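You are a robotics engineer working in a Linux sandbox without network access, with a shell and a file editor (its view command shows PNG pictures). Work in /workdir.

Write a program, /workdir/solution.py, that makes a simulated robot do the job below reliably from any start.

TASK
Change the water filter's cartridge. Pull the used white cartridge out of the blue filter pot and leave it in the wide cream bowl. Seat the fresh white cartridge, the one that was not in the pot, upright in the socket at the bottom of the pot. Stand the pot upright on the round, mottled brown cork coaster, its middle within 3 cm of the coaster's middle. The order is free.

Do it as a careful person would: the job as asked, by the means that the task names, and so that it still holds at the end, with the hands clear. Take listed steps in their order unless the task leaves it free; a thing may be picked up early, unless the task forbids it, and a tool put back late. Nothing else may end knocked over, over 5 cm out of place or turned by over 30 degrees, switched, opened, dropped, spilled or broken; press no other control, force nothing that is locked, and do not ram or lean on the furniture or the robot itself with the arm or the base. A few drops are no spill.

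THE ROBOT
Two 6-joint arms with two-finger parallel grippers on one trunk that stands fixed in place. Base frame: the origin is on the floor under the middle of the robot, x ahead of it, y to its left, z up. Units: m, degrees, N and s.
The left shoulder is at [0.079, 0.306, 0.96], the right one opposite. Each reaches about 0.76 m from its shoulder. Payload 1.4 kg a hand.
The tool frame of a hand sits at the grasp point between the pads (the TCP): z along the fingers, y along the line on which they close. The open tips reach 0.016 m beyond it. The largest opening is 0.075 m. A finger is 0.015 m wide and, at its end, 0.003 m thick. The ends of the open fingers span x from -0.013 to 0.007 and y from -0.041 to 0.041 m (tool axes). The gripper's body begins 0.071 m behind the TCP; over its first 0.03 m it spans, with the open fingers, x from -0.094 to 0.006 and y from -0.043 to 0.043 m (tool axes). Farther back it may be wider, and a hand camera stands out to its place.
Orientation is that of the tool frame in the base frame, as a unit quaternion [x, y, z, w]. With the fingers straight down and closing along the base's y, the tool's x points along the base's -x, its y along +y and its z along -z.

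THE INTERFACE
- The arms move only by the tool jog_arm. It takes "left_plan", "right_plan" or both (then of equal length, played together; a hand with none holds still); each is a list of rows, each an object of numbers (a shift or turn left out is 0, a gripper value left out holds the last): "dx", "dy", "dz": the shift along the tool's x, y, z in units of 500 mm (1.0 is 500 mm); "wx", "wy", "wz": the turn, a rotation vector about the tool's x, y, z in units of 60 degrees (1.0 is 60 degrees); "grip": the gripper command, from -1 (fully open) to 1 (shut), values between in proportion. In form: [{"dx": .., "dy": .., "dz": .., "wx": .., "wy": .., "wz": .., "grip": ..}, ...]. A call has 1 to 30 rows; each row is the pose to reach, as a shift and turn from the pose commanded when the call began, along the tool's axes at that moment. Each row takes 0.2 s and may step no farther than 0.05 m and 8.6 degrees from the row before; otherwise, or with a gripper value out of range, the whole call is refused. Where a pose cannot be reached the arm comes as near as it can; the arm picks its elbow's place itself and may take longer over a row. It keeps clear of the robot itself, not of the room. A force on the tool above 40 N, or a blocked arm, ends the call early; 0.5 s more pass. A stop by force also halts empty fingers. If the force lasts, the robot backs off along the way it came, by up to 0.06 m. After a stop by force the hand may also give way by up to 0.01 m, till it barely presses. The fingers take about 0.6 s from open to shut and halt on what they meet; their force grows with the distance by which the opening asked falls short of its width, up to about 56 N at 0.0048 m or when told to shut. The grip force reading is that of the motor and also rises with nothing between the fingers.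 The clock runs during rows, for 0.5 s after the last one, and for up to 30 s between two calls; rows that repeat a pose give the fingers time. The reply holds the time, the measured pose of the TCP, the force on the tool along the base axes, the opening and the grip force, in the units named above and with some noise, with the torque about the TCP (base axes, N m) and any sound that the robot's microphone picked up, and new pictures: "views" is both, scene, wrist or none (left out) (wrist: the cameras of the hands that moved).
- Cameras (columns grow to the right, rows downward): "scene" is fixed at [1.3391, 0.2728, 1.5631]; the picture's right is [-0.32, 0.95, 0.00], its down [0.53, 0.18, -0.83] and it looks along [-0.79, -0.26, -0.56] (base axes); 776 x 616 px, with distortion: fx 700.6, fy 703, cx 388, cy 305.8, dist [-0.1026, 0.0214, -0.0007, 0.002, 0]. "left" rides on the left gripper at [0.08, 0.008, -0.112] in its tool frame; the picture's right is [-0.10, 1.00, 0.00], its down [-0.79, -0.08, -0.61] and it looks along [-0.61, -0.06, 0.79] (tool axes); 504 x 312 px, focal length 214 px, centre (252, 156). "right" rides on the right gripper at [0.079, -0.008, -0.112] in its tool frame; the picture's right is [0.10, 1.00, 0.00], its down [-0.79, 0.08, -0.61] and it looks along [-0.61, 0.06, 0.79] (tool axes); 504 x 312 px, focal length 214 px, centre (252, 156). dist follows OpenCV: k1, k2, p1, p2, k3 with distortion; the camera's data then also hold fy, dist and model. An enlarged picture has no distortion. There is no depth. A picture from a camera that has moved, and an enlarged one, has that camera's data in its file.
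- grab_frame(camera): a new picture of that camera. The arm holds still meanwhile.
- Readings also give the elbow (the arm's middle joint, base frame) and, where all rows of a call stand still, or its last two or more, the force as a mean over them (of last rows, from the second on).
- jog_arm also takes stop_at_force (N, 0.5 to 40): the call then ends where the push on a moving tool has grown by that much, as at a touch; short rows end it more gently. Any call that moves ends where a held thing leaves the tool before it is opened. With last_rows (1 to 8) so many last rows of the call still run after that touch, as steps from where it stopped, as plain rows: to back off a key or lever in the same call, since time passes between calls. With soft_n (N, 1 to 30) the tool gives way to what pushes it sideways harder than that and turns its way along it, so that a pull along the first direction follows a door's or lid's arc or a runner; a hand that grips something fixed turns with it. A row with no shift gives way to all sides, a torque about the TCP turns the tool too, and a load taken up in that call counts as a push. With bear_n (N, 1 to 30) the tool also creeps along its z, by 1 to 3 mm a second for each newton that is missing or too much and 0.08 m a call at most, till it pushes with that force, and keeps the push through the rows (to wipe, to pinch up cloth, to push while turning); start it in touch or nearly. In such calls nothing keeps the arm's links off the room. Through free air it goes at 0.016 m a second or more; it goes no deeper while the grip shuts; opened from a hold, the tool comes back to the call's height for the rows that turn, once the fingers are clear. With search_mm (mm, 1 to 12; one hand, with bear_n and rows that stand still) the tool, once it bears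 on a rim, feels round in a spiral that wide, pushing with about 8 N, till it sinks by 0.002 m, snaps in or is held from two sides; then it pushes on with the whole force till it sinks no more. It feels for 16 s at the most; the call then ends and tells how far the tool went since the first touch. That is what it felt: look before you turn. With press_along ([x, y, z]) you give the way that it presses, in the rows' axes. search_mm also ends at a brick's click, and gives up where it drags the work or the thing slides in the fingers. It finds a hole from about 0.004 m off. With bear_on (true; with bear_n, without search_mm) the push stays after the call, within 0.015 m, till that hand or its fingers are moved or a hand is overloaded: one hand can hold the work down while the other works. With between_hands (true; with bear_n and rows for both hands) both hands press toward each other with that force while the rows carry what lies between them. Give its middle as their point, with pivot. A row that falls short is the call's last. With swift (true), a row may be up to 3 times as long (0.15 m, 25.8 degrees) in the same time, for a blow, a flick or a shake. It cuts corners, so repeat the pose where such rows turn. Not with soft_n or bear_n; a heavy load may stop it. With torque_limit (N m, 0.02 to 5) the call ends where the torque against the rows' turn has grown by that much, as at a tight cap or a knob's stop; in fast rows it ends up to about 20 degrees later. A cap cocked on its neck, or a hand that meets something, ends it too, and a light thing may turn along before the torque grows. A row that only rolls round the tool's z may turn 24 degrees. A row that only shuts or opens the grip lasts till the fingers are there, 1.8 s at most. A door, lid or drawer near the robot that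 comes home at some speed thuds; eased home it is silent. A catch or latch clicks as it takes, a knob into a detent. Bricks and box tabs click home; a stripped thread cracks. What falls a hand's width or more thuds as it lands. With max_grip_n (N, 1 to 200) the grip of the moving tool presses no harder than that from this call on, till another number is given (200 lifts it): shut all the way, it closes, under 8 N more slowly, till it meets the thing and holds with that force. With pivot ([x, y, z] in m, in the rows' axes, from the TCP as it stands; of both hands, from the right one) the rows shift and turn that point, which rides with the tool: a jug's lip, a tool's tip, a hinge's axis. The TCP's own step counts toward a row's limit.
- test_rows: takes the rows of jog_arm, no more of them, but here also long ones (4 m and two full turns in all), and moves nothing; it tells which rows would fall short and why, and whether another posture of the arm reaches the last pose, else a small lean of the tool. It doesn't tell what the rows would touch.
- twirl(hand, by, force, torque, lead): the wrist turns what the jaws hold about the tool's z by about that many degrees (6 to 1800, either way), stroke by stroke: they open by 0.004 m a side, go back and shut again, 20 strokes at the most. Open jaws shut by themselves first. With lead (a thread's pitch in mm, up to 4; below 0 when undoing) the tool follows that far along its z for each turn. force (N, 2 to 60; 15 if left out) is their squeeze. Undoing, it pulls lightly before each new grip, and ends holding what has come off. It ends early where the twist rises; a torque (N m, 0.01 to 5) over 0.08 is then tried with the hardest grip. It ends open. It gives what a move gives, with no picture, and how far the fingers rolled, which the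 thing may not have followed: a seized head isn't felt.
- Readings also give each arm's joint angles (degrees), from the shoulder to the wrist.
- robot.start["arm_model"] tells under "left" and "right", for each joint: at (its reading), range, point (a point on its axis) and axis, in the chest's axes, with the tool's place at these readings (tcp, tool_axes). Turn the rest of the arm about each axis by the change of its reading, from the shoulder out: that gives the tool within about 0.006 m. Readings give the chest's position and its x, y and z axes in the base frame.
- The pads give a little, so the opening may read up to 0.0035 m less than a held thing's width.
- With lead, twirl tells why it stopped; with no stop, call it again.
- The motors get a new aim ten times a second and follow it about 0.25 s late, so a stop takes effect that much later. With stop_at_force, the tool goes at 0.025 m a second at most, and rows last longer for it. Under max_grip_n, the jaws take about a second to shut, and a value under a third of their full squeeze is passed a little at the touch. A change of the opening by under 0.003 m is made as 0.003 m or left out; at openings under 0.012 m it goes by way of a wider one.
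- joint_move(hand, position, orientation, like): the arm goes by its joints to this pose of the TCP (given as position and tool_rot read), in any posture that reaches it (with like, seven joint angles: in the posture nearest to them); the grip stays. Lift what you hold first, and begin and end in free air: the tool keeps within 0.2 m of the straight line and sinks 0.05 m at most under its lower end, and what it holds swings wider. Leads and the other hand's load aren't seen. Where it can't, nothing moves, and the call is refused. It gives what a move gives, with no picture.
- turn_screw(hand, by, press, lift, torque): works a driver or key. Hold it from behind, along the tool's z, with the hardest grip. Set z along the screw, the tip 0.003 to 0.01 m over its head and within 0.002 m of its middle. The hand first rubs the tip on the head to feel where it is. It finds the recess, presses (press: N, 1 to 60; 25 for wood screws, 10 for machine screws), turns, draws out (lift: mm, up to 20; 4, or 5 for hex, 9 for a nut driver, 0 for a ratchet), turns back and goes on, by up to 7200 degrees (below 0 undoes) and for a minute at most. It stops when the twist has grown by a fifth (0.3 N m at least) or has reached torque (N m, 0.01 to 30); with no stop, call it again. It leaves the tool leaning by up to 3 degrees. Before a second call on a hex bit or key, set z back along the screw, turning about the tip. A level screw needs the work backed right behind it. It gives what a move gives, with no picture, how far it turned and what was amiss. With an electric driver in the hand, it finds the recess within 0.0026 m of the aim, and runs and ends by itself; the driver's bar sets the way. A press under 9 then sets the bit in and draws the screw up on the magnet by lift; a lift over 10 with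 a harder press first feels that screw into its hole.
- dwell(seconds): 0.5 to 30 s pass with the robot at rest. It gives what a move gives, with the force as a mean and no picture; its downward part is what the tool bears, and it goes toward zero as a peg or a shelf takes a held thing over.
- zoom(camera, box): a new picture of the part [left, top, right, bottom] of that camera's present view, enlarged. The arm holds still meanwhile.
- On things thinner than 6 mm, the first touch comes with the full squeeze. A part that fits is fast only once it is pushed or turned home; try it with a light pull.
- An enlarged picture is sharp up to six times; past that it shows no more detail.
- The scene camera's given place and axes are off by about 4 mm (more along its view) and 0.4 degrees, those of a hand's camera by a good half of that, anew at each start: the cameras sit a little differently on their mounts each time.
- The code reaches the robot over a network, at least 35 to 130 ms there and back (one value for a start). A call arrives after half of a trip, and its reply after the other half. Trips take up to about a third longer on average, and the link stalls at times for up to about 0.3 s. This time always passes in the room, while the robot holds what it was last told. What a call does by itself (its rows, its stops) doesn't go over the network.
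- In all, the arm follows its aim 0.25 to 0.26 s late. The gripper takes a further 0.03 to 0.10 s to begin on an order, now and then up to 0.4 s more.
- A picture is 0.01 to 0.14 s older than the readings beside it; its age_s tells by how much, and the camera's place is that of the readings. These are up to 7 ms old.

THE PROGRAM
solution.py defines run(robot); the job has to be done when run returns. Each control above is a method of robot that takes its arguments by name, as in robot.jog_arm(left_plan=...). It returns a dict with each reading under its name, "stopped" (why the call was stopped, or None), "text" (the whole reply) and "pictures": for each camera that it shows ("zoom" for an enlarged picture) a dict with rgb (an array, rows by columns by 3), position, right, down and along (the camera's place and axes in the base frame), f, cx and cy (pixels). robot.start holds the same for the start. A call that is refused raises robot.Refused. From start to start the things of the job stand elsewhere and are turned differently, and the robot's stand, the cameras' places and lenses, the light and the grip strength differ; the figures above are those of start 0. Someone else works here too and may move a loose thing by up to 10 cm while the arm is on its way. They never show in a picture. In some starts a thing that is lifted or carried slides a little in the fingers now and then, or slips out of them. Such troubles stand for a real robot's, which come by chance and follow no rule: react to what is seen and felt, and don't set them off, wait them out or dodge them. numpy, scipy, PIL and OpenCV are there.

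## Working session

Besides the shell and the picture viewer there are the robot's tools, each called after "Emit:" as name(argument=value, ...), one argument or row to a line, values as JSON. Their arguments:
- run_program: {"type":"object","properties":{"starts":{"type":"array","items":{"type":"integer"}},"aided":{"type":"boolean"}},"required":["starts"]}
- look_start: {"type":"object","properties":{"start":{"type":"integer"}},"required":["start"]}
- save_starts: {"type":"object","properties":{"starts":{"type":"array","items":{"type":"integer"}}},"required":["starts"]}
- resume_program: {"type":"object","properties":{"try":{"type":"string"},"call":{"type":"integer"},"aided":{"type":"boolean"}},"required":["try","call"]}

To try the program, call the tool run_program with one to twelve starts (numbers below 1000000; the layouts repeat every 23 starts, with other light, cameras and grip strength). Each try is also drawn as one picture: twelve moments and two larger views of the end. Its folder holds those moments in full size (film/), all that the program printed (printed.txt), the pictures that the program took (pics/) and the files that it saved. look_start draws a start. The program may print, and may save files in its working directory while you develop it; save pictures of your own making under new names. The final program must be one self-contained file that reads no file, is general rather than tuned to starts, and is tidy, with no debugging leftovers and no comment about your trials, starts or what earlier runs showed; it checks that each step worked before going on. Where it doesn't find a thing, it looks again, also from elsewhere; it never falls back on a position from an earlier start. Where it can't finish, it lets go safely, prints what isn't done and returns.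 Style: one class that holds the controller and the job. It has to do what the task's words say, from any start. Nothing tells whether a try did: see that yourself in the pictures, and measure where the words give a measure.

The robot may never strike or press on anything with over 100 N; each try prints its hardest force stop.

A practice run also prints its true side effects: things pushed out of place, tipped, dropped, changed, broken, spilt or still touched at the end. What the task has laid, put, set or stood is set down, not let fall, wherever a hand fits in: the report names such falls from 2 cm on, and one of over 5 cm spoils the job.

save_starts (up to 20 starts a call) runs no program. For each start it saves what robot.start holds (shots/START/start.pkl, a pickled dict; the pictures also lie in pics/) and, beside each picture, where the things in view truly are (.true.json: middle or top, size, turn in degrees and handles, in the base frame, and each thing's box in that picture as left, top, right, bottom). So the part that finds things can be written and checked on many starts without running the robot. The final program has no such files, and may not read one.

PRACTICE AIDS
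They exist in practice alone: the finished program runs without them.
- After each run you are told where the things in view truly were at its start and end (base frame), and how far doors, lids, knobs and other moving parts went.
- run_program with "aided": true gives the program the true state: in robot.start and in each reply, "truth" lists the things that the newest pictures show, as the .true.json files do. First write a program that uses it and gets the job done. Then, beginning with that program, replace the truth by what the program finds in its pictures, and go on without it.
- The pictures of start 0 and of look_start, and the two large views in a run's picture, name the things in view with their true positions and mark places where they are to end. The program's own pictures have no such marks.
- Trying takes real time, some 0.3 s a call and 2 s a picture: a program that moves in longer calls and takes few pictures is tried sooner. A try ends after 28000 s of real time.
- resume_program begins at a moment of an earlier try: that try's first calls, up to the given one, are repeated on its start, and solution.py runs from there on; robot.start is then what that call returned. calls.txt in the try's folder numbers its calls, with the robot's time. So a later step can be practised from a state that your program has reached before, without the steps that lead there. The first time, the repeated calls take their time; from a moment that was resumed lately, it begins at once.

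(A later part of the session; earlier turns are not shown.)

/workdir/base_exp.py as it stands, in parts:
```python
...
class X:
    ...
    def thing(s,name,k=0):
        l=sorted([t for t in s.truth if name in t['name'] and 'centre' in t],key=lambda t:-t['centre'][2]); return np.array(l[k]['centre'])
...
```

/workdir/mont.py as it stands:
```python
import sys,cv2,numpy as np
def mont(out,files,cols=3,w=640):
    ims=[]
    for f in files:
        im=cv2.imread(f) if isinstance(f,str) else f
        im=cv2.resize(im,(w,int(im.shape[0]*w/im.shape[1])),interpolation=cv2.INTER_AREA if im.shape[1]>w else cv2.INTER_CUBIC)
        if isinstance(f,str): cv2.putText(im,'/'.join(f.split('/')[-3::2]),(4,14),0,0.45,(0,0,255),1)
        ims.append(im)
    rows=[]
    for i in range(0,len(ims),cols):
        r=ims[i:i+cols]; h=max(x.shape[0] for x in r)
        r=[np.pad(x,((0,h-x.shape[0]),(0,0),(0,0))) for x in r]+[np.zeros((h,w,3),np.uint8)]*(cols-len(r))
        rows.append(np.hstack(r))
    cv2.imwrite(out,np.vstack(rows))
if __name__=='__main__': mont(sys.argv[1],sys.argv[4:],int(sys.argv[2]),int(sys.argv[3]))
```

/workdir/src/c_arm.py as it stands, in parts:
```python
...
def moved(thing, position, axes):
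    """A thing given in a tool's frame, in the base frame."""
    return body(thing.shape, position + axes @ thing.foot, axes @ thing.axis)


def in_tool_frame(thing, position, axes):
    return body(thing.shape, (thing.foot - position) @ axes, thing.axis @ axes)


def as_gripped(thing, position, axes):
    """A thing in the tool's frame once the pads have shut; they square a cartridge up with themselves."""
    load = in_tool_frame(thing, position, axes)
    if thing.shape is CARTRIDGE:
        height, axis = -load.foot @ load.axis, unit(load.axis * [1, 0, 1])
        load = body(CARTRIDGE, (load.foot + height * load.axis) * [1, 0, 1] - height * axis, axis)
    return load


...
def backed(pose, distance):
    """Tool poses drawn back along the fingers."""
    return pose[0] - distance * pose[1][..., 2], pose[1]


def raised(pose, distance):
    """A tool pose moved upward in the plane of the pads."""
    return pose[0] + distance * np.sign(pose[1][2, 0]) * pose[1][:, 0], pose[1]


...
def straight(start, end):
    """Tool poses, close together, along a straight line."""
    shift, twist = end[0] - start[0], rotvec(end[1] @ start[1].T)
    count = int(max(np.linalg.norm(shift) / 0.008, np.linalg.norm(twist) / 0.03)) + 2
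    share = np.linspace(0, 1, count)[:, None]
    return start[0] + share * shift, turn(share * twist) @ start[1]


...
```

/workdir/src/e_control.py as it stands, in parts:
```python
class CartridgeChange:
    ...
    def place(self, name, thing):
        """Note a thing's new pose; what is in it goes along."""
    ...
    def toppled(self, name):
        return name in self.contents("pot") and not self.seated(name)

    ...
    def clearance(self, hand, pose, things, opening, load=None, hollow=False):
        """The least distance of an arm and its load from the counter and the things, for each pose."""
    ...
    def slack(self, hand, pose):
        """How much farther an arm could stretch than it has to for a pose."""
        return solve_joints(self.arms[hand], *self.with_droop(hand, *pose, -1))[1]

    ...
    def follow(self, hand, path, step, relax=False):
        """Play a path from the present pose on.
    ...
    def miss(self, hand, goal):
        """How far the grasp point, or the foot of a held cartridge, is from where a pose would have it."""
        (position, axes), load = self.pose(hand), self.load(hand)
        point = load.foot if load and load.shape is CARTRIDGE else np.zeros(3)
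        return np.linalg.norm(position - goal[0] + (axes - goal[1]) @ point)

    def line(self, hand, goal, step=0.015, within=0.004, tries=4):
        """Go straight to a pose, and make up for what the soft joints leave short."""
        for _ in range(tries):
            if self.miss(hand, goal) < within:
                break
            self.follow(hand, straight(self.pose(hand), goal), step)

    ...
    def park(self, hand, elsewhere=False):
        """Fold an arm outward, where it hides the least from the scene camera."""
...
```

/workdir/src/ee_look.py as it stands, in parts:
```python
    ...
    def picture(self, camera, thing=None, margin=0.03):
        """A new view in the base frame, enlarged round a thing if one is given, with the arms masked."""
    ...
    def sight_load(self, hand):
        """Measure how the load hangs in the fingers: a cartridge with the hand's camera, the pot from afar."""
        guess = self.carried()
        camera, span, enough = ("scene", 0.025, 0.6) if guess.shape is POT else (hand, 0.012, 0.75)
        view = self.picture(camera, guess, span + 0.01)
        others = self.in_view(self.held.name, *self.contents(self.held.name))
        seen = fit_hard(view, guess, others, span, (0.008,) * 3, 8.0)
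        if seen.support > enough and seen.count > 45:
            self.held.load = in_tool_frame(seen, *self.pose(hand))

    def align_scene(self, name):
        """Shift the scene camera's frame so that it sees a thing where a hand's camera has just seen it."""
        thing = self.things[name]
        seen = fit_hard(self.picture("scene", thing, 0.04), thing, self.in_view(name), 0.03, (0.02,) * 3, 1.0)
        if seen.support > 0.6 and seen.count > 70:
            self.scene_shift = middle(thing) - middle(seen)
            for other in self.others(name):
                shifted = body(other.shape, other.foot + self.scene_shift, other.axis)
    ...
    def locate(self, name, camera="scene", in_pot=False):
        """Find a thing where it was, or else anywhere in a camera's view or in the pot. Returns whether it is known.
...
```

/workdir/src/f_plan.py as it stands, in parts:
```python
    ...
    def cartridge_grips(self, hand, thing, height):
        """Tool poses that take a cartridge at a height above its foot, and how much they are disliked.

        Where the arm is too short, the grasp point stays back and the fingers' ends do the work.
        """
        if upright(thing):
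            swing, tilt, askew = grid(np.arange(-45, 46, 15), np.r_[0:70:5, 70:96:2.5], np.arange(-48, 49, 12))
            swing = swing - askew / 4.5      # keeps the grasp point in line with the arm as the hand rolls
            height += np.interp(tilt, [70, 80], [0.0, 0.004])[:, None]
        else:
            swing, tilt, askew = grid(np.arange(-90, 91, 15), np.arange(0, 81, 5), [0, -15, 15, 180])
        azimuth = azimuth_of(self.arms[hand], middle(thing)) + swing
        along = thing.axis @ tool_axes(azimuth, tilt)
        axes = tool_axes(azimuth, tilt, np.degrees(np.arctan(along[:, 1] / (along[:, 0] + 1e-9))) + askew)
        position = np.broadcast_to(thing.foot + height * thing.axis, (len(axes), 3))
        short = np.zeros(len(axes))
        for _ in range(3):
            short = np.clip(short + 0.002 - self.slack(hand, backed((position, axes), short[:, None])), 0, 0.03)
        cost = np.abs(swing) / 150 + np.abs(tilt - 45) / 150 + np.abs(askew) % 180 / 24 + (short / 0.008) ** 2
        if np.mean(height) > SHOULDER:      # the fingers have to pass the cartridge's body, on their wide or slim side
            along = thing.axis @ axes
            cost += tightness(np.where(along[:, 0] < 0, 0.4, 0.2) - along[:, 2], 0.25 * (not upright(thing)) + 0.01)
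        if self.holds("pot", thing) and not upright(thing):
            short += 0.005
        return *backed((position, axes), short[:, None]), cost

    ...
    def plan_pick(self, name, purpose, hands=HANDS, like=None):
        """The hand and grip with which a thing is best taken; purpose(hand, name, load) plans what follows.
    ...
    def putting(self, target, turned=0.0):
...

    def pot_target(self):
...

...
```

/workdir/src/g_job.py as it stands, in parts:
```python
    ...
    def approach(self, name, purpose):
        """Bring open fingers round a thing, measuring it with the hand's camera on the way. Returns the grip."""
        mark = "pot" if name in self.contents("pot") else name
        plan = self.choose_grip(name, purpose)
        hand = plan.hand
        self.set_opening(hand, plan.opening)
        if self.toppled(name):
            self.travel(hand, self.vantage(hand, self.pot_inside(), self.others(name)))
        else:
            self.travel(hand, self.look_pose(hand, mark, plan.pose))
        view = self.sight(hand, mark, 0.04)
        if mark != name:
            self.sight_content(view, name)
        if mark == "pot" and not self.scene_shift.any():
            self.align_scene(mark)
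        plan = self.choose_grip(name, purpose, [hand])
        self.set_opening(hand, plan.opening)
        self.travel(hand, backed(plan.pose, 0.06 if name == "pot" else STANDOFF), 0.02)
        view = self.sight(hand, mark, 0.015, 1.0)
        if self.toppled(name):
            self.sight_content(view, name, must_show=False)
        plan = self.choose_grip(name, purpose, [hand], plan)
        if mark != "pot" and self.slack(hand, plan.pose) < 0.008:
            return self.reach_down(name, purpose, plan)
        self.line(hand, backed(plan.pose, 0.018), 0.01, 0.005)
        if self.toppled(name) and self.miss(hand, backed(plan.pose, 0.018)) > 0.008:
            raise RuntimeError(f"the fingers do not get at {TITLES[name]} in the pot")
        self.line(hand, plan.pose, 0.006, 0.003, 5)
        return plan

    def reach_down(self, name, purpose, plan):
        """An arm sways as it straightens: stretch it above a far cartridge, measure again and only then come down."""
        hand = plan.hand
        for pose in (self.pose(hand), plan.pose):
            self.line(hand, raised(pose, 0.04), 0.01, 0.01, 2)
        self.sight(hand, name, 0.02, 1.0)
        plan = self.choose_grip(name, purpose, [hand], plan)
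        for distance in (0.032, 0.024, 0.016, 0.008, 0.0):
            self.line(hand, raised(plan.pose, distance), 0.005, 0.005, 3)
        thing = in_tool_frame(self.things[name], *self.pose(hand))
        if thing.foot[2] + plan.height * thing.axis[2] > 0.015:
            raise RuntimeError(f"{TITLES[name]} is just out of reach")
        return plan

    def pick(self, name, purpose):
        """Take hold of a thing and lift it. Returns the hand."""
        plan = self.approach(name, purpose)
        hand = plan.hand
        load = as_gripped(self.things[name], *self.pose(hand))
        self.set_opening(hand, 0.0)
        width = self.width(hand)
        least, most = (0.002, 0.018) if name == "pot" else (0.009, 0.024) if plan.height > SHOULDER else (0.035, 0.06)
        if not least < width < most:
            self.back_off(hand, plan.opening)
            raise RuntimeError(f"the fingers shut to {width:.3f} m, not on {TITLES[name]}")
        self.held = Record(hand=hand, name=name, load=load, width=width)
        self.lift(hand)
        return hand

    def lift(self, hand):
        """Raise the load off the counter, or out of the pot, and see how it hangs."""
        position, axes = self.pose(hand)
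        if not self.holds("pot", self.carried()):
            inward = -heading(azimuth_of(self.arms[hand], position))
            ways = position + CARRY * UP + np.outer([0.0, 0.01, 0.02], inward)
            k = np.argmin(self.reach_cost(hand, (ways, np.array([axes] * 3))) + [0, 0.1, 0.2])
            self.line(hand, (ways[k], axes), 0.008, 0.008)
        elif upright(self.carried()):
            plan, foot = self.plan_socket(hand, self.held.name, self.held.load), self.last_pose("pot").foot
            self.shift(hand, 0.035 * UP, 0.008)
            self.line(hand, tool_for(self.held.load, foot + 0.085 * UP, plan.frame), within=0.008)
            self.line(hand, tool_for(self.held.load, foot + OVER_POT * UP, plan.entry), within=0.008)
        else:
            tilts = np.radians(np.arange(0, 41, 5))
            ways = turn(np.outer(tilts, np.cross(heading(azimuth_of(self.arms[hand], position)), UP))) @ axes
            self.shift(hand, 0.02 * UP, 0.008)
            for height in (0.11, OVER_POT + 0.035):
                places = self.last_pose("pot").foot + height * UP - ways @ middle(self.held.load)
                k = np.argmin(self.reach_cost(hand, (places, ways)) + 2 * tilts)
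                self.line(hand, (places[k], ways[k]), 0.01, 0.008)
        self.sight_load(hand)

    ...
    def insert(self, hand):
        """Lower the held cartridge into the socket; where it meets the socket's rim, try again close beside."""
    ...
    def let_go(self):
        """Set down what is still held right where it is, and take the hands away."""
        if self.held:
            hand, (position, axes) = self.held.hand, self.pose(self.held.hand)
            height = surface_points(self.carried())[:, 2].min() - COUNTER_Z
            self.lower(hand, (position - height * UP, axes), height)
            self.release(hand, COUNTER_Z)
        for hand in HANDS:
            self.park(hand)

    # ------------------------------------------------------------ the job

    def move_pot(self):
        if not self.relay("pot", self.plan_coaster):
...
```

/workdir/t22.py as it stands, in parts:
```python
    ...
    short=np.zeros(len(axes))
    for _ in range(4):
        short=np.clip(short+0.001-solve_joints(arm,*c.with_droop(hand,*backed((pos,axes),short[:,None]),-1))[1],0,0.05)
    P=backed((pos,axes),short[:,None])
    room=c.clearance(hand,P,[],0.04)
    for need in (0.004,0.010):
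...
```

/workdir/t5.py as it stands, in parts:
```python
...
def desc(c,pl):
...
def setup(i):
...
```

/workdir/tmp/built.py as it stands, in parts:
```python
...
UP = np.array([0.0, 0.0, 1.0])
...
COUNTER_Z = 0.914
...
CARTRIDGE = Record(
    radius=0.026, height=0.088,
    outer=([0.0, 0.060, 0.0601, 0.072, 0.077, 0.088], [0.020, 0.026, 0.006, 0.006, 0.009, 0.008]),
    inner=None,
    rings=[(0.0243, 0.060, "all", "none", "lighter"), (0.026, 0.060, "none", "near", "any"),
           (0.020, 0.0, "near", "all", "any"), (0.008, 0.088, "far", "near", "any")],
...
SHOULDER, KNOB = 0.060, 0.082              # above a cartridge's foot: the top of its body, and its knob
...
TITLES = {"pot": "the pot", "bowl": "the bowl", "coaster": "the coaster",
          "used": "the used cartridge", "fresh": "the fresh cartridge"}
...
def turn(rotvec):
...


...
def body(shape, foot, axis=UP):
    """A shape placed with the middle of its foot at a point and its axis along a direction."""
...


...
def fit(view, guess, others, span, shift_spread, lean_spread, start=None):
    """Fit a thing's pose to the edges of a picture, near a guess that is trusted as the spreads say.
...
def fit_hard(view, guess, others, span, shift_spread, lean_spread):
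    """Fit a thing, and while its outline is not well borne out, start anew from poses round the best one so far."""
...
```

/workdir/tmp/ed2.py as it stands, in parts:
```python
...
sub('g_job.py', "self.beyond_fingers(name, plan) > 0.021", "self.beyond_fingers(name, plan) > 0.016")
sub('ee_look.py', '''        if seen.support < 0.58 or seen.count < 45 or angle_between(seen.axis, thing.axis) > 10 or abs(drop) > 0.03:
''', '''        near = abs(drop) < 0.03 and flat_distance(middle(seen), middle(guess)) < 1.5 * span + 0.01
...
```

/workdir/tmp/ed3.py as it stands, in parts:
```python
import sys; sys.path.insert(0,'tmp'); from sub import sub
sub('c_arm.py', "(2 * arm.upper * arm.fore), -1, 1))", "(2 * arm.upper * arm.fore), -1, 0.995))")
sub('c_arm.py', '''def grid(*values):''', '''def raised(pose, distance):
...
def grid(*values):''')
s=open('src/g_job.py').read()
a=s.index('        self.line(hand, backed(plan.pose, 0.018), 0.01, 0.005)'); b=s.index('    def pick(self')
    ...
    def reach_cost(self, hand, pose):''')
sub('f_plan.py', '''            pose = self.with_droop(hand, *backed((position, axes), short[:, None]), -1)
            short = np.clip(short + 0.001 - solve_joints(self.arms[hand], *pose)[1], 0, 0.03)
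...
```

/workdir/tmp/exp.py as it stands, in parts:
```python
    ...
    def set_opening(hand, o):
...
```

Emit:
resume_program(
  try="027_start15",
  call=100,
  aided=true,
)

```text
start 15: the program crashed; ended at 179 s after 19 calls; force stops 0; side effects: none; picture: runs/028_start15/film.png
truly, at the start (base frame, m): filter cartridge middle [0.531, -0.1, 0.978], turned -90.0 degrees; stoneware fruit bowl middle [0.807, 0.139, 0.948], turned -12.0 degrees; filter cartridge middle [0.808, -0.14, 0.958], turned 119.0 degrees; water filter pot middle [0.531, -0.1, 0.976], turned -90.0 degrees; cork coaster middle [0.502, 0.089, 0.917], turned -86.0 degrees
truly, at the end (base frame, m): filter cartridge middle [0.75, 0.147, 0.964], turned -42.0 degrees; stoneware fruit bowl middle [0.807, 0.139, 0.948], turned -12.0 degrees; filter cartridge middle [0.808, -0.14, 0.958], turned 119.0 degrees; water filter pot middle [0.504, 0.092, 0.982], turned -62.0 degrees; cork coaster middle [0.502, 0.089, 0.917], turned -86.0 degrees; island top drawer middle [0.883, -0.064, 0.783], slid to 0.0 (shut 0.0, open 0.44)
truly, parts that move: island top drawer slides from 0 (shut) to 440 (open) mm: 0 at the start, 0 to 0 on the way, 0 at the end
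ion.py", line 1820, in g
    r = f(self, *a, **k)
  File "solution.py", line 1486, in pick
    plan = self.approach(name, purpose)
  File "solution.py", line 1820, in g
    r = f(self, *a, **k)
  File "solution.py", line 1463, in approach
    return self.reach_down(name, purpose, plan)
           ~~~~~~~~~~~~~~~^^^^^^^^^^^^^^^^^^^^^
  File "solution.py", line 1481, in reach_down
    raise RuntimeError(f"{TITLES[name]} is just out of reach")
RuntimeError: the fresh cartridge is just out of reach

Traceback (most recent call last):
  File "solution.py", line 1902, in run
    me.pick("fresh", me.putting(body(CARTRIDGE, [0.6, -0.12, 0.914])))
    ~~~~~~~^^^^^^^^^^^^^^^^^^^^^^^^^^^^^^^^^^^^^^^^^^^^^^^^^^^^^^^^^^^
  File "solution.py", line 1820, in g
    r = f(self, *a, **k)
  File "solution.py", line 1486, in pick
    plan = self.approach(name, purpose)
  File "solution.py", line 1820, in g
    r = f(self, *a, **k)
  File "solution.py", line 1463, in approach
    return self.reach_down(name, purpose, plan)
           ~~~~~~~~~~~~~~~^^^^^^^^^^^^^^^^^^^^^
  File "solution.py", line 1481, in reach_down
    raise RuntimeError(f"{TITLES[name]} is just out of reach")
RuntimeError: the fresh cartridge is just out of reach

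During handling of the above exception, another exception occurred:

Traceback (most recent call last):
  File "solution.py", line 1905, in run
    print(_tb.format_exc()[-500:]); scene("end")
                                    ~~~~~^^^^^^^
  File "solution.py", line 1894, in scene
    print(tag, me.reading["right_position"], me.width("right"), "knob", ((k.foot + KNOB * k.axis) * 1000).round(1), [(t["centre"], t.get("tilt")) for t in r["truth"] if "cartridge" in t["name"]][-1:])
                                                                                                                      ~^^^^^^^^^^
KeyError: 'centre'
```

```bash
cd /workdir; grep -v "truth\|> sight\|> choose" runs/028_start15/log.txt | sed 's/^ *//; s/jog_arm //; s/cpu=.*//; s/  */ /g' | cut -c1-170; cd runs/028_start15; python3 ../../mont.py ../../tmp/m.png 3 520 scene_01_end.png hand_01_end.png fit_003.jpg
```

```text
> pick fresh f
> approach fresh f
< choose_grip {cost=4.8611, hand=right, pose=([ 0.8153 -0.1449 1. ] z=[0.9247 0.3807 0. ]), height=0.0820, opening=0.0400} 
> travel right ([ 0.6478 -0.2106 1.13 ] z=[ 0.8 0.3318 -0.4999])
#1 right n=10 t=146.8 p=[0.6515, -0.2057, 1.0977] F=[0.8, 0.8, -2.2] w=0.04 g=0.1 
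#2 right n=3 t=148.0 p=[0.6472, -0.21, 1.1143] F=[-0.8, -0.2, -2.6] w=0.04 g=0.0 
fit[1] used d=[-7.9303 -0.6888 0.7091] lean=1.2 sup=0.75 n=165
< sight view drop=-12.5 twist=[-0.7213 -4.5887 0. ] thing=<[ 0.819 -0.1424 0.914 ] [0. 0. 1.]> 
< choose_grip {cost=4.5995, hand=right, pose=([ 0.813 -0.1449 1. ] z=[ 0.9245 0.3811 -0. ]), height=0.0820, opening=0.0400} 
> travel right ([ 0.776 -0.1601 1. ] z=[ 0.9245 0.3811 -0. ]) 0.0200
#4 right n=13 t=151.8 p=[0.7752, -0.1604, 0.9884] F=[-0.8, 0.2, 0.1] w=0.04 g=0.0 
fit[2] used d=[ 5.0352 0.7308 -3.8364] lean=1.0 sup=0.89 n=146
< sight view drop=-17.1 twist=[-0.5196 -3.6214 0. ] thing=<[ 0.8225 -0.1416 0.914 ] [0. 0. 1.]> 
< choose_grip {cost=4.9351, hand=right, pose=([ 0.815 -0.1447 1. ] z=[0.9245 0.3812 0. ]), height=0.0820, opening=0.0400} 
#6 right n=8 t=154.3 p=[0.7667, -0.1311, 0.9953] F=[2.2, 0.1, -1.3] w=0.04 g=0.1 
#7 right n=6 t=156.0 p=[0.7639, -0.1323, 1.012] F=[3.9, 1.1, -0.9] w=0.04 g=0.1 
#8 right n=16 t=159.8 p=[0.8031, -0.118, 1.0281] F=[7.2, 1.4, 0.5] w=0.04 g=0.0 
#9 right n=8 t=161.9 p=[0.8042, -0.1165, 1.0164] F=[2.7, 0.2, 1.1] w=0.04 g=0.0 
fit[3] used d=[10.3953 1.9819 2.4764] lean=0.2 sup=0.82 n=110
< sight view drop=-14.7 twist=[-0.3656 -3.8004 0. ] thing=<[ 0.8331 -0.1393 0.914 ] [0. 0. 1.]> 
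< choose_grip {cost=9.0999, hand=right, pose=([ 0.8178 -0.1456 0.9993] z=[0.9236 0.381 0.0436]), height=0.0820, opening=0.0400} 
#11 right n=11 t=165.2 p=[0.8055, -0.1202, 1.003] F=[-10.9, -2.3, -0.2] w=0.04 g=0.1 
#12 right n=8 t=167.3 p=[0.8074, -0.1243, 1.0057] F=[-3.5, 0.0, 1.1] w=0.04 g=0.1 
#13 right n=8 t=169.5 p=[0.8113, -0.1299, 0.997] F=[-1.3, -0.1, -0.1] w=0.04 g=0.1 
#14 right n=8 t=171.6 p=[0.8131, -0.1357, 0.9964] F=[-5.5, -1.1, -0.4] w=0.04 g=0.0 
#15 right n=8 t=173.8 p=[0.8158, -0.1386, 0.9936] F=[3.7, 2.0, 1.2] w=0.04 g=0.0 
#16 right n=11 t=176.5 p=[0.8177, -0.1453, 0.9916] F=[-0.4, 0.9, 0.3] w=0.04 g=0.1 
#17 right n=8 t=178.7 p=[0.8182, -0.1459, 0.983] F=[-5.3, -0.8, 2.1] w=0.04 g=0.0 
! approach: RuntimeError('the fresh cartridge is just out of reach')
! pick: RuntimeError('the fresh cartridge is just out of reach')
```

View /workdir/tmp/m.png

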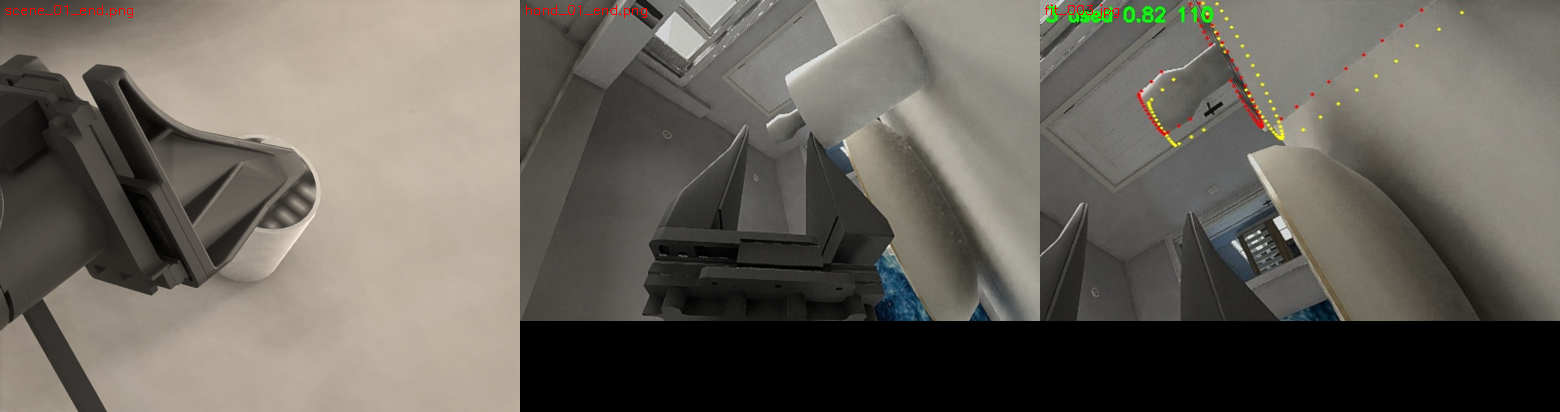

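```bash
cd /workdir && python3 - <<'EOF'
import sys; sys.path.insert(0,'tmp'); from sub import sub
sub('g_job.py', "plan.height * thing.axis[2] > 0.015:", "plan.height * thing.axis[2] > 0.0185:")
sub('ee_look.py', '''            self.park(hand)
            if found:
''', '''            self.park(hand)
            if in_pot:
                self.locate("pot")
            if found:
''')
EOF
sed -i 's/\[(t\["centre"\], t.get("tilt"))/[(t.get("centre"), t.get("tilt"))/' tmp/e_far.py; python3 mkexp.py 027_start15 tmp/e_far.py && ./build.sh tmp/exp.py
```

```text
1907 solution.py
```

Emit:
resume_program(
  try="027_start15",
  call=100,
  aided=true,
)

```text
start 15: the program ran to its end; ended at 188 s after 27 calls; force stops 0; side effects: none; picture: runs/029_start15/film.png
truly, at the start (base frame, m): filter cartridge middle [0.531, -0.1, 0.978], turned -90.0 degrees; stoneware fruit bowl middle [0.807, 0.139, 0.948], turned -12.0 degrees; filter cartridge middle [0.808, -0.14, 0.958], turned 119.0 degrees; water filter pot middle [0.531, -0.1, 0.976], turned -90.0 degrees; cork coaster middle [0.502, 0.089, 0.917], turned -86.0 degrees
truly, at the end (base frame, m): filter cartridge middle [0.75, 0.147, 0.964], turned -42.0 degrees; stoneware fruit bowl middle [0.807, 0.139, 0.948], turned -12.0 degrees; filter cartridge middle [0.785, -0.156, 0.939], turned 100.0 degrees; water filter pot middle [0.504, 0.092, 0.982], turned -62.0 degrees; island top drawer middle [0.883, -0.064, 0.783], slid to 0.0 (shut 0.0, open 0.44)
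truly, parts that move: island top drawer slides from 0 (shut) to 440 (open) mm: 0 at the start, 0 to 0 on the way, 0 at the end; island middle drawer slides from 0 (shut) to 440 (open) mm: 0 at the start, 0 to 0 on the way, 0 at the end
before [0.8185, -0.1461, 0.9807] 0.04 knob [ 6.4  8.6 13. ] [([0.811, -0.142, 0.958], 0)]
after [0.8182, -0.1467, 0.9667] 0.0 knob [-3.6 -1.8 14.2] [([0.814, -0.139, 0.958], 0)]
Traceback (most recent call last):
  File "solution.py", line 1904, in run
    me.pick("fresh", me.putting(body(CARTRIDGE, [0.6, -0.12, 0.914])))
    ~~~~~~~^^^^^^^^^^^^^^^^^^^^^^^^^^^^^^^^^^^^^^^^^^^^^^^^^^^^^^^^^^^
  File "solution.py", line 1822, in g
    r = f(self, *a, **k)
  File "solution.py", line 1496, in pick
    raise RuntimeError(f"the fingers shut to {width:.3f} m, not on {TITLES[name]}")
RuntimeError: the fingers shut to 0.000 m, not on the fresh cartridge

end [0.7667, -0.15, 1.0302] 0.04 knob [56.5 45.8 49.3] [([0.785, -0.156, 0.939], 84)]
```

```bash
cd /workdir; grep -v "truth\|> sight\|> choose" runs/029_start15/log.txt | sed 's/^ *//; s/jog_arm //; s/cpu=.*//; s/  */ /g' | cut -c1-170 | tail -16; cd runs/029_start15; python3 - <<'EOF'
import cv2,numpy as np
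rows=[]
for t in ('01_before','02_after'):
    a=cv2.imread(f'scene_{t}.png'); b=cv2.imread(f'hand_{t}.png')[40:200,170:400]
    rows.append(np.hstack([cv2.resize(a,(600,480)),cv2.resize(b,(690,480),interpolation=cv2.INTER_CUBIC)]))
cv2.imwrite('../../tmp/m.png',np.vstack(rows))
EOF
```

```text
< sight view drop=-25.2 twist=[-0.3119 -4.8874 0. ] thing=<[ 0.8307 -0.14 0.914 ] [0. 0. 1.]> 
< choose_grip {cost=7.8865, hand=right, pose=([ 0.8177 -0.1453 0.9994] z=[0.9237 0.3807 0.0436]), height=0.0820, opening=0.0400} 
#10 right n=13 t=162.9 p=[0.8057, -0.1206, 1.0178] F=[-14.0, -3.4, -0.1] w=0.04 g=0.0 
#11 right n=13 t=166.0 p=[0.8079, -0.1226, 0.9928] F=[-0.7, 0.2, 1.1] w=0.04 g=0.0 
#12 right n=8 t=168.2 p=[0.8095, -0.1301, 0.9923] F=[-3.2, -0.7, 1.5] w=0.04 g=0.0 
#13 right n=8 t=170.3 p=[0.8139, -0.1355, 0.9801] F=[1.9, 0.6, 1.0] w=0.04 g=0.1 
#14 right n=8 t=172.5 p=[0.8137, -0.135, 0.9801] F=[1.1, 0.5, 0.0] w=0.04 g=0.2 
#15 right n=8 t=174.6 p=[0.8148, -0.1359, 0.9805] F=[6.7, 2.1, 0.1] w=0.04 g=0.1 
#16 right n=11 t=177.3 p=[0.8168, -0.1437, 0.9809] F=[-11.1, -1.5, 0.5] w=0.04 g=0.2 
#17 right n=8 t=179.5 p=[0.8192, -0.1458, 0.9815] F=[3.6, 1.1, 0.4] w=0.04 g=0.1 
#18 right n=8 t=181.6 p=[0.8185, -0.1461, 0.9807] F=[-2.3, -0.2, 1.0] w=0.04 g=0.0 
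< approach {cost=7.8865, hand=right, pose=([ 0.8177 -0.1453 0.9994] z=[0.9237 0.3807 0.0436]), height=0.0820, opening=0.0400} 
#21 right n=3 t=183.3 p=[0.8182, -0.1467, 0.9667] F=[5.0, 1.9, 1.2] w=0.0 g=43.6 
#24 right n=3 t=184.8 p=[0.8202, -0.1481, 0.98] F=[5.8, 1.7, 0.7] w=0.04 g=0.0 
#25 right n=12 t=187.7 p=[0.7667, -0.15, 1.0302] F=[-3.6, 1.0, 5.3] w=0.04 g=0.0 
! pick: RuntimeError('the fingers shut to 0.000 m, not on the fresh cartridge')
```

View /workdir/tmp/m.png

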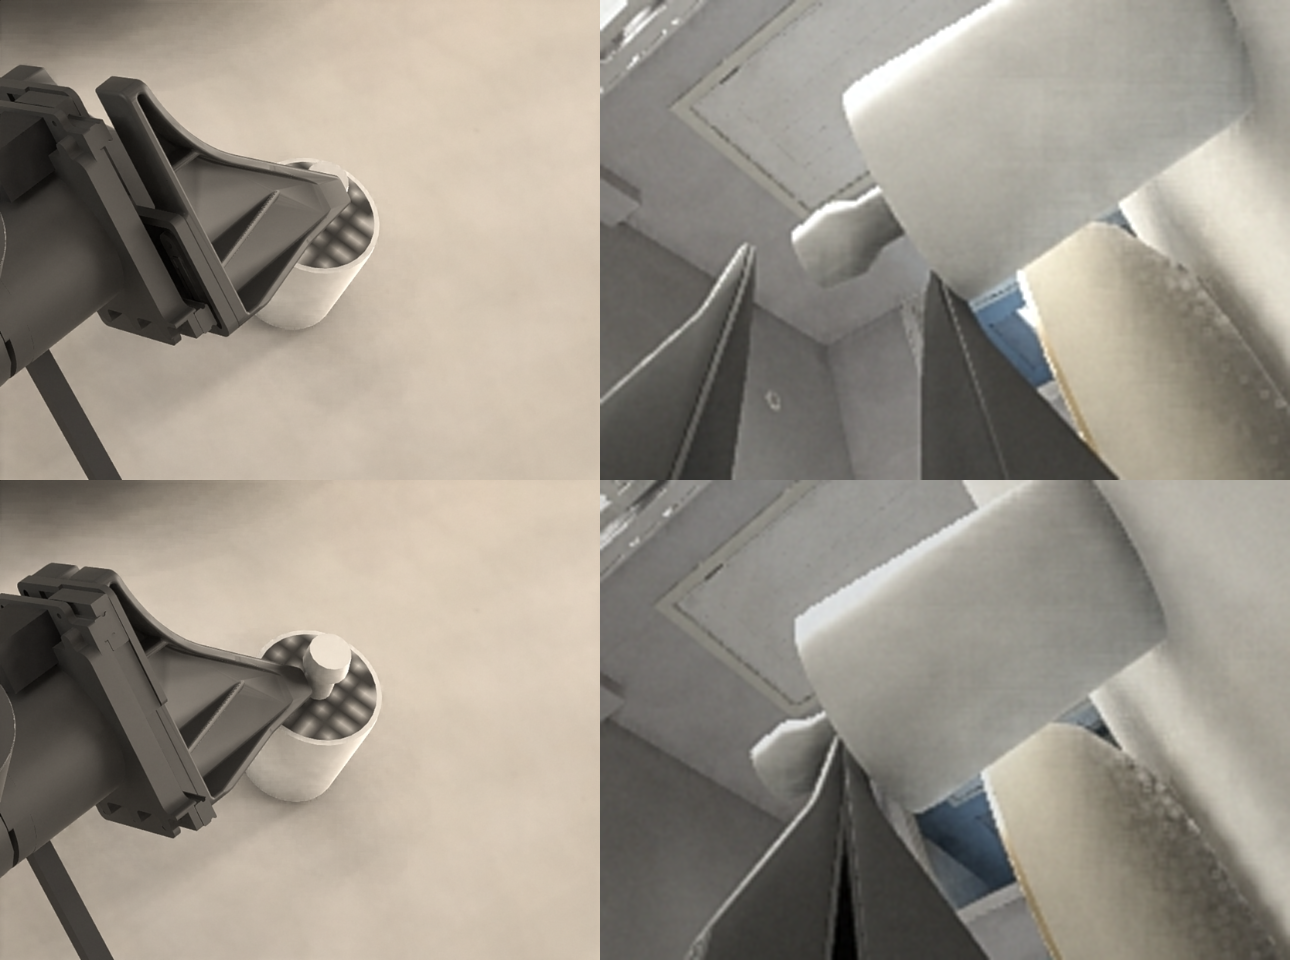

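```bash
cd /workdir && cat > tmp/ed4.py <<'EOF'
import sys; sys.path.insert(0,'tmp'); from sub import sub
s=open('src/g_job.py').read()
a=s.index('        if mark != "pot" and self.slack'); b=s.index('    def pick(self')
s=s[:a]+'''        if mark != "pot" and self.slack(hand, plan.pose) < 0.008:
            self.reach_down(hand, plan)
        else:
            self.line(hand, backed(plan.pose, 0.018), 0.01, 0.005)
            if self.toppled(name) and self.miss(hand, backed(plan.pose, 0.018)) > 0.008:
                raise RuntimeError(f"the fingers do not get at {TITLES[name]} in the pot")
            self.line(hand, plan.pose, 0.006, 0.003, 5)
        return plan

    def reach_down(self, hand, plan):
        """An arm sways as it straightens, so stretch it above a far cartridge and only then come down."""
        self.set_opening(hand, plan.opening - 0.008 * (plan.height > SHOULDER))
        for pose in (self.pose(hand), plan.pose):
            self.line(hand, raised(pose, 0.04), 0.01, 0.008, 3)
        for distance in (0.032, 0.024, 0.016, 0.008, 0.0):
            self.line(hand, raised(plan.pose, distance), 0.005, 0.004, 3)

'''+s[b:]
open('src/g_job.py','w').write(s)
sub('f_plan.py', "(short / 0.008) ** 2", "(short / 0.005) ** 2")
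EOF
python3 tmp/ed4.py; cat > t23.py <<'EOF'
from t5 import *
for i,p,d in ((15,[0.8225,-0.142],(-0.0168,[-0.6,-3.5,0])),(15,[0.819,-0.142],(-0.014,[-0.6,-4.5,0])),(4,[0.7564,0.0066],(0.0034,[-3.3,-1.6,0])),(4,[0.762,0.01],(0.0034,[-3.3,-1.6,0]))):
    c=setup(i); c.place('pot',c.pot_target()); c.things['used']=body(CARTRIDGE,c.things['bowl'].foot+.01*UP)
    c.things['fresh']=body(CARTRIDGE,[*p,COUNTER_Z]); c.droop['right']=Record(drop=d[0],twist=np.radians(d[1]))
    pl=c.plan_pick('fresh',c.putting(body(CARTRIDGE,[0.6,-0.1,COUNTER_Z])),['right'])
    print(i,desc(c,pl),pl.pose[0].round(4),'slack',c.slack('right',pl.pose).round(4),'room',c.clearance('right',pl.pose,[],0.04).round(4))
EOF
python3 t23.py;  python3 mkexp.py 027_start15 tmp/e_far.py && ./build.sh tmp/exp.py
```

```text
15 r 5.66 r0.77 t93 sw11 ro-48 o40 [ 0.818  -0.1439  0.9998] slack 0.002 room 0.0092
15 r 5.05 r0.77 t92 sw11 ro-48 o40 [ 0.8164 -0.1431  0.9999] slack 0.002 room 0.0093
4 r 2.95 r0.76 t85 sw8 ro-36 o40 [0.7556 0.0061 1.0001] slack 0.002 room 0.0126
4 r 3.67 r0.77 t88 sw11 ro-48 o40 [0.7619 0.01   1.    ] slack 0.002 room 0.0206
1902 solution.py
```

Emit:
resume_program(
  try="027_start15",
  call=100,
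  aided=true,
)

```text
start 15: the program ran to its end; ended at 185 s after 28 calls; force stops 0; side effects: cartridge is still touched; picture: runs/030_start15/film.png
truly, at the start (base frame, m): filter cartridge middle [0.531, -0.1, 0.978], turned -90.0 degrees; stoneware fruit bowl middle [0.807, 0.139, 0.948], turned -12.0 degrees; filter cartridge middle [0.808, -0.14, 0.958], turned 119.0 degrees; water filter pot middle [0.531, -0.1, 0.976], turned -90.0 degrees; cork coaster middle [0.502, 0.089, 0.917], turned -86.0 degrees
truly, at the end (base frame, m): filter cartridge middle [0.75, 0.147, 0.964], turned -42.0 degrees; stoneware fruit bowl middle [0.807, 0.139, 0.948], turned -12.0 degrees; filter cartridge middle [0.806, -0.146, 0.976], turned 126.0 degrees; water filter pot middle [0.504, 0.092, 0.982], turned -62.0 degrees; island top drawer middle [0.883, -0.064, 0.783], slid to 0.0 (shut 0.0, open 0.44)
truly, parts that move: island top drawer slides from 0 (shut) to 440 (open) mm: 0 at the start, 0 to 0 on the way, 0 at the end
before [0.8182, -0.1435, 0.9795] 0.032 knob [0.8 1.1 5.4] [([0.808, -0.14, 0.958], 0)]
after [0.8191, -0.144, 0.9844] 0.0191 knob [3.6 5.4 4.4] [([0.81, -0.145, 0.96], 8)]
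lifted [0.8003, -0.1483, 1.0005] 0.0187 knob [17.3 15.6 22.8] [([0.806, -0.146, 0.976], 12)]
```

```bash
cd /workdir; grep -v "> sight\|> choose" runs/030_start15/log.txt | sed 's/^ *//; s/jog_arm //; s/cpu=.*//; s/  */ /g' | cut -c1-200 | tail -12; cd runs/030_start15; python3 - <<'EOF'
import cv2,numpy as np
rows=[]
for t in ('01_before','02_after','03_lifted'):
    a=cv2.imread(f'scene_{t}.png'); b=cv2.imread(f'hand_{t}.png')[0:200,170:430]
    rows.append(np.vstack([cv2.resize(a,(500,400)),cv2.resize(b,(500,385),interpolation=cv2.INTER_CUBIC)]))
cv2.imwrite('../../tmp/m.png',np.hstack(rows))
EOF
```

```text
#16 right n=8 t=175.4 p=[0.8182, -0.1435, 0.9795] F=[3.7, 1.4, 1.0] w=0.032 g=0.1 
< approach {cost=6.1084, hand=right, pose=([ 0.8177 -0.1436 0.9997] z=[0.9235 0.381 0.0436]), height=0.0820, opening=0.0400} 
#19 right n=3 t=176.9 p=[0.8191, -0.144, 0.9844] F=[1.9, 0.5, 0.3] w=0.0191 g=58.0 
> lift right
#22 right n=9 t=179.3 p=[0.8, -0.148, 1.035] F=[-11.7, -2.0, 0.2] w=0.0187 g=57.6 
#23 right n=6 t=181.1 p=[0.7982, -0.1482, 0.9853] F=[-8.0, -1.9, 0.2] w=0.0187 g=58.4 
#24 right n=7 t=183.0 p=[0.7985, -0.1484, 0.9891] F=[-0.4, -0.1, -0.9] w=0.0187 g=58.4 
#25 right n=6 t=184.8 p=[0.8003, -0.1483, 1.0005] F=[-0.4, 0.2, -1.9] w=0.0187 g=57.7 
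fit[3] used d=[-6.1903 -8.9509 0.8201] lean=3.5 sup=0.24 n=71
< sight_load None load=<[0.0831 0. 0.0011] [-0.9986 -0. 0.0524]> knob=[1.2239 0. 5.3553] world=<[ 0.8271 -0.2039 0.9625] [-0.2622 0.6925 0.6721]> 
truth filter cartridge' [0.806, -0.146, 0.976] [0.926, 1.026] {'tilt': 12}
< pick right load=<[0.0831 0. 0.0011] [-0.9986 -0. 0.0524]> knob=[1.2239 0. 5.3553] world=<[ 0.8271 -0.2039 0.9625] [-0.2622 0.6925 0.6721]> 
```

View /workdir/tmp/m.png

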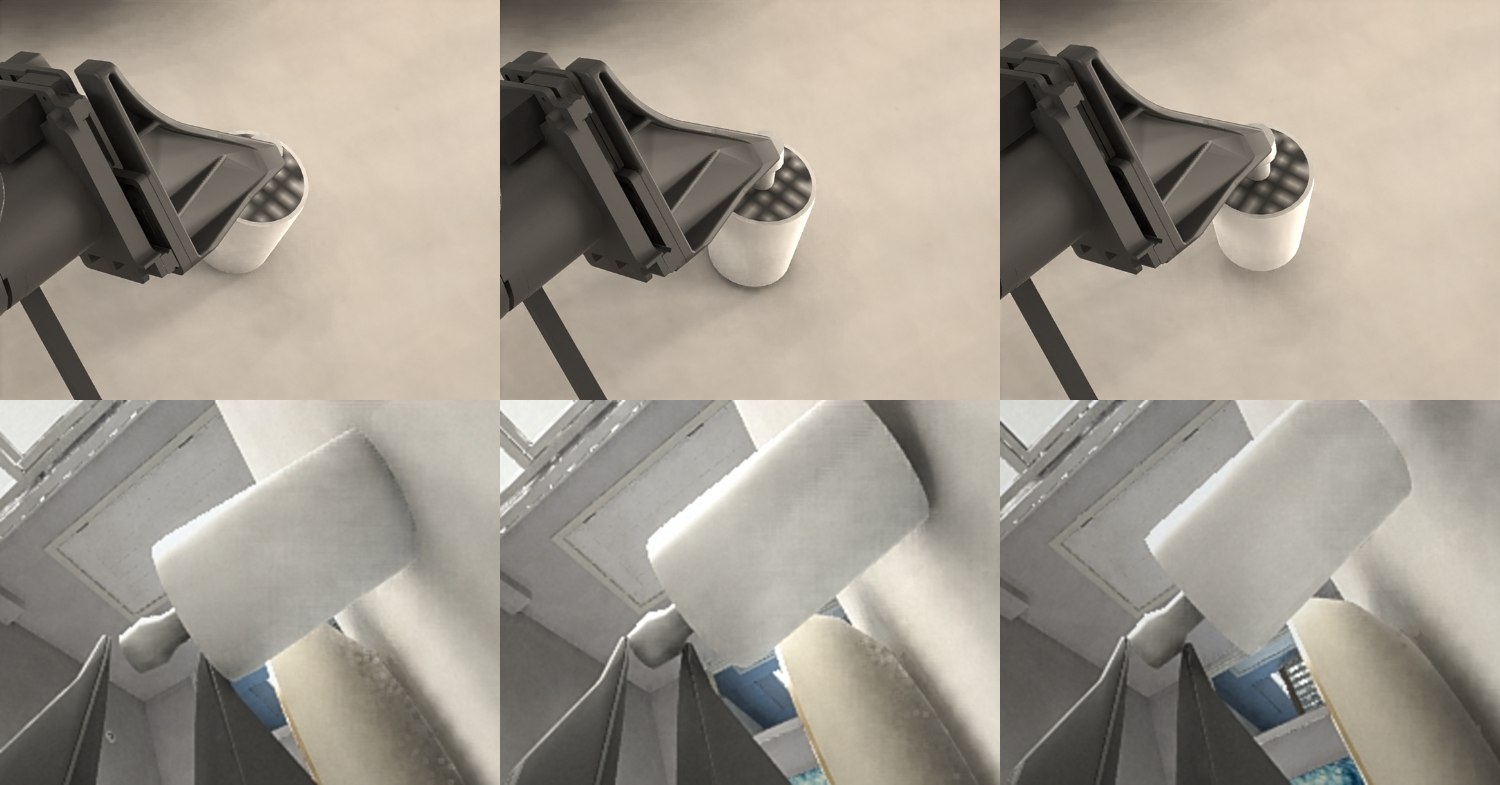

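```bash
cd /workdir && cat > tmp/ed5.py <<'EOF'
import sys; sys.path.insert(0,'tmp'); from sub import sub
sub('c_arm.py', '''once the pads have shut; they square a cartridge up with themselves."""
    load = in_tool_frame(thing, position, axes)
    if thing.shape is CARTRIDGE:
''', '''once the pads have shut; they square up a cartridge that is a little askew."""
    load = in_tool_frame(thing, position, axes)
    if thing.shape is CARTRIDGE and abs(load.axis[1]) < 0.35:
''')
sub('ee_look.py', '''        seen = fit_hard(view, guess, others, span, (0.008,) * 3, 8.0)
        if seen.support > enough and seen.count > 45:
            self.held.load = in_tool_frame(seen, *self.pose(hand))
''', '''        seen = fit_hard(view, guess, others, span, (0.008,) * 3, 8.0)
        position, axes = self.pose(hand)
        if guess.shape is CARTRIDGE and seen.support <= enough:      # it may have swung round the grasp point
            view, enough = self.picture(hand), 0.8
            swings = turn(np.radians([(0, y, z) for y in range(-45, 46, 15) for z in (-15, 0, 15)]) @ axes.T)
            fits = [fit(view, moved(guess, position - swing @ position, swing), others, span, (0.008,) * 3, 8.0)
                    for swing in swings]
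            seen = max(fits, key=lambda seen: seen.support * (seen.count > 45))
        if seen.support > enough and seen.count > 45:
            self.held.load = in_tool_frame(seen, position, axes)
''')
sub('g_job.py', '''            self.line(hand, (ways[k], axes), 0.008, 0.008)
        elif''', '''            for _ in range(4):
                if self.pose(hand)[0][2] < ways[k, 2] - 0.008:
                    self.follow(hand, straight(self.pose(hand), (ways[k], axes)), 0.008)
        elif''')
EOF
python3 tmp/ed5.py; ./build.sh; cp -r src tmp/src_031
```

```text
1875 solution.py
```

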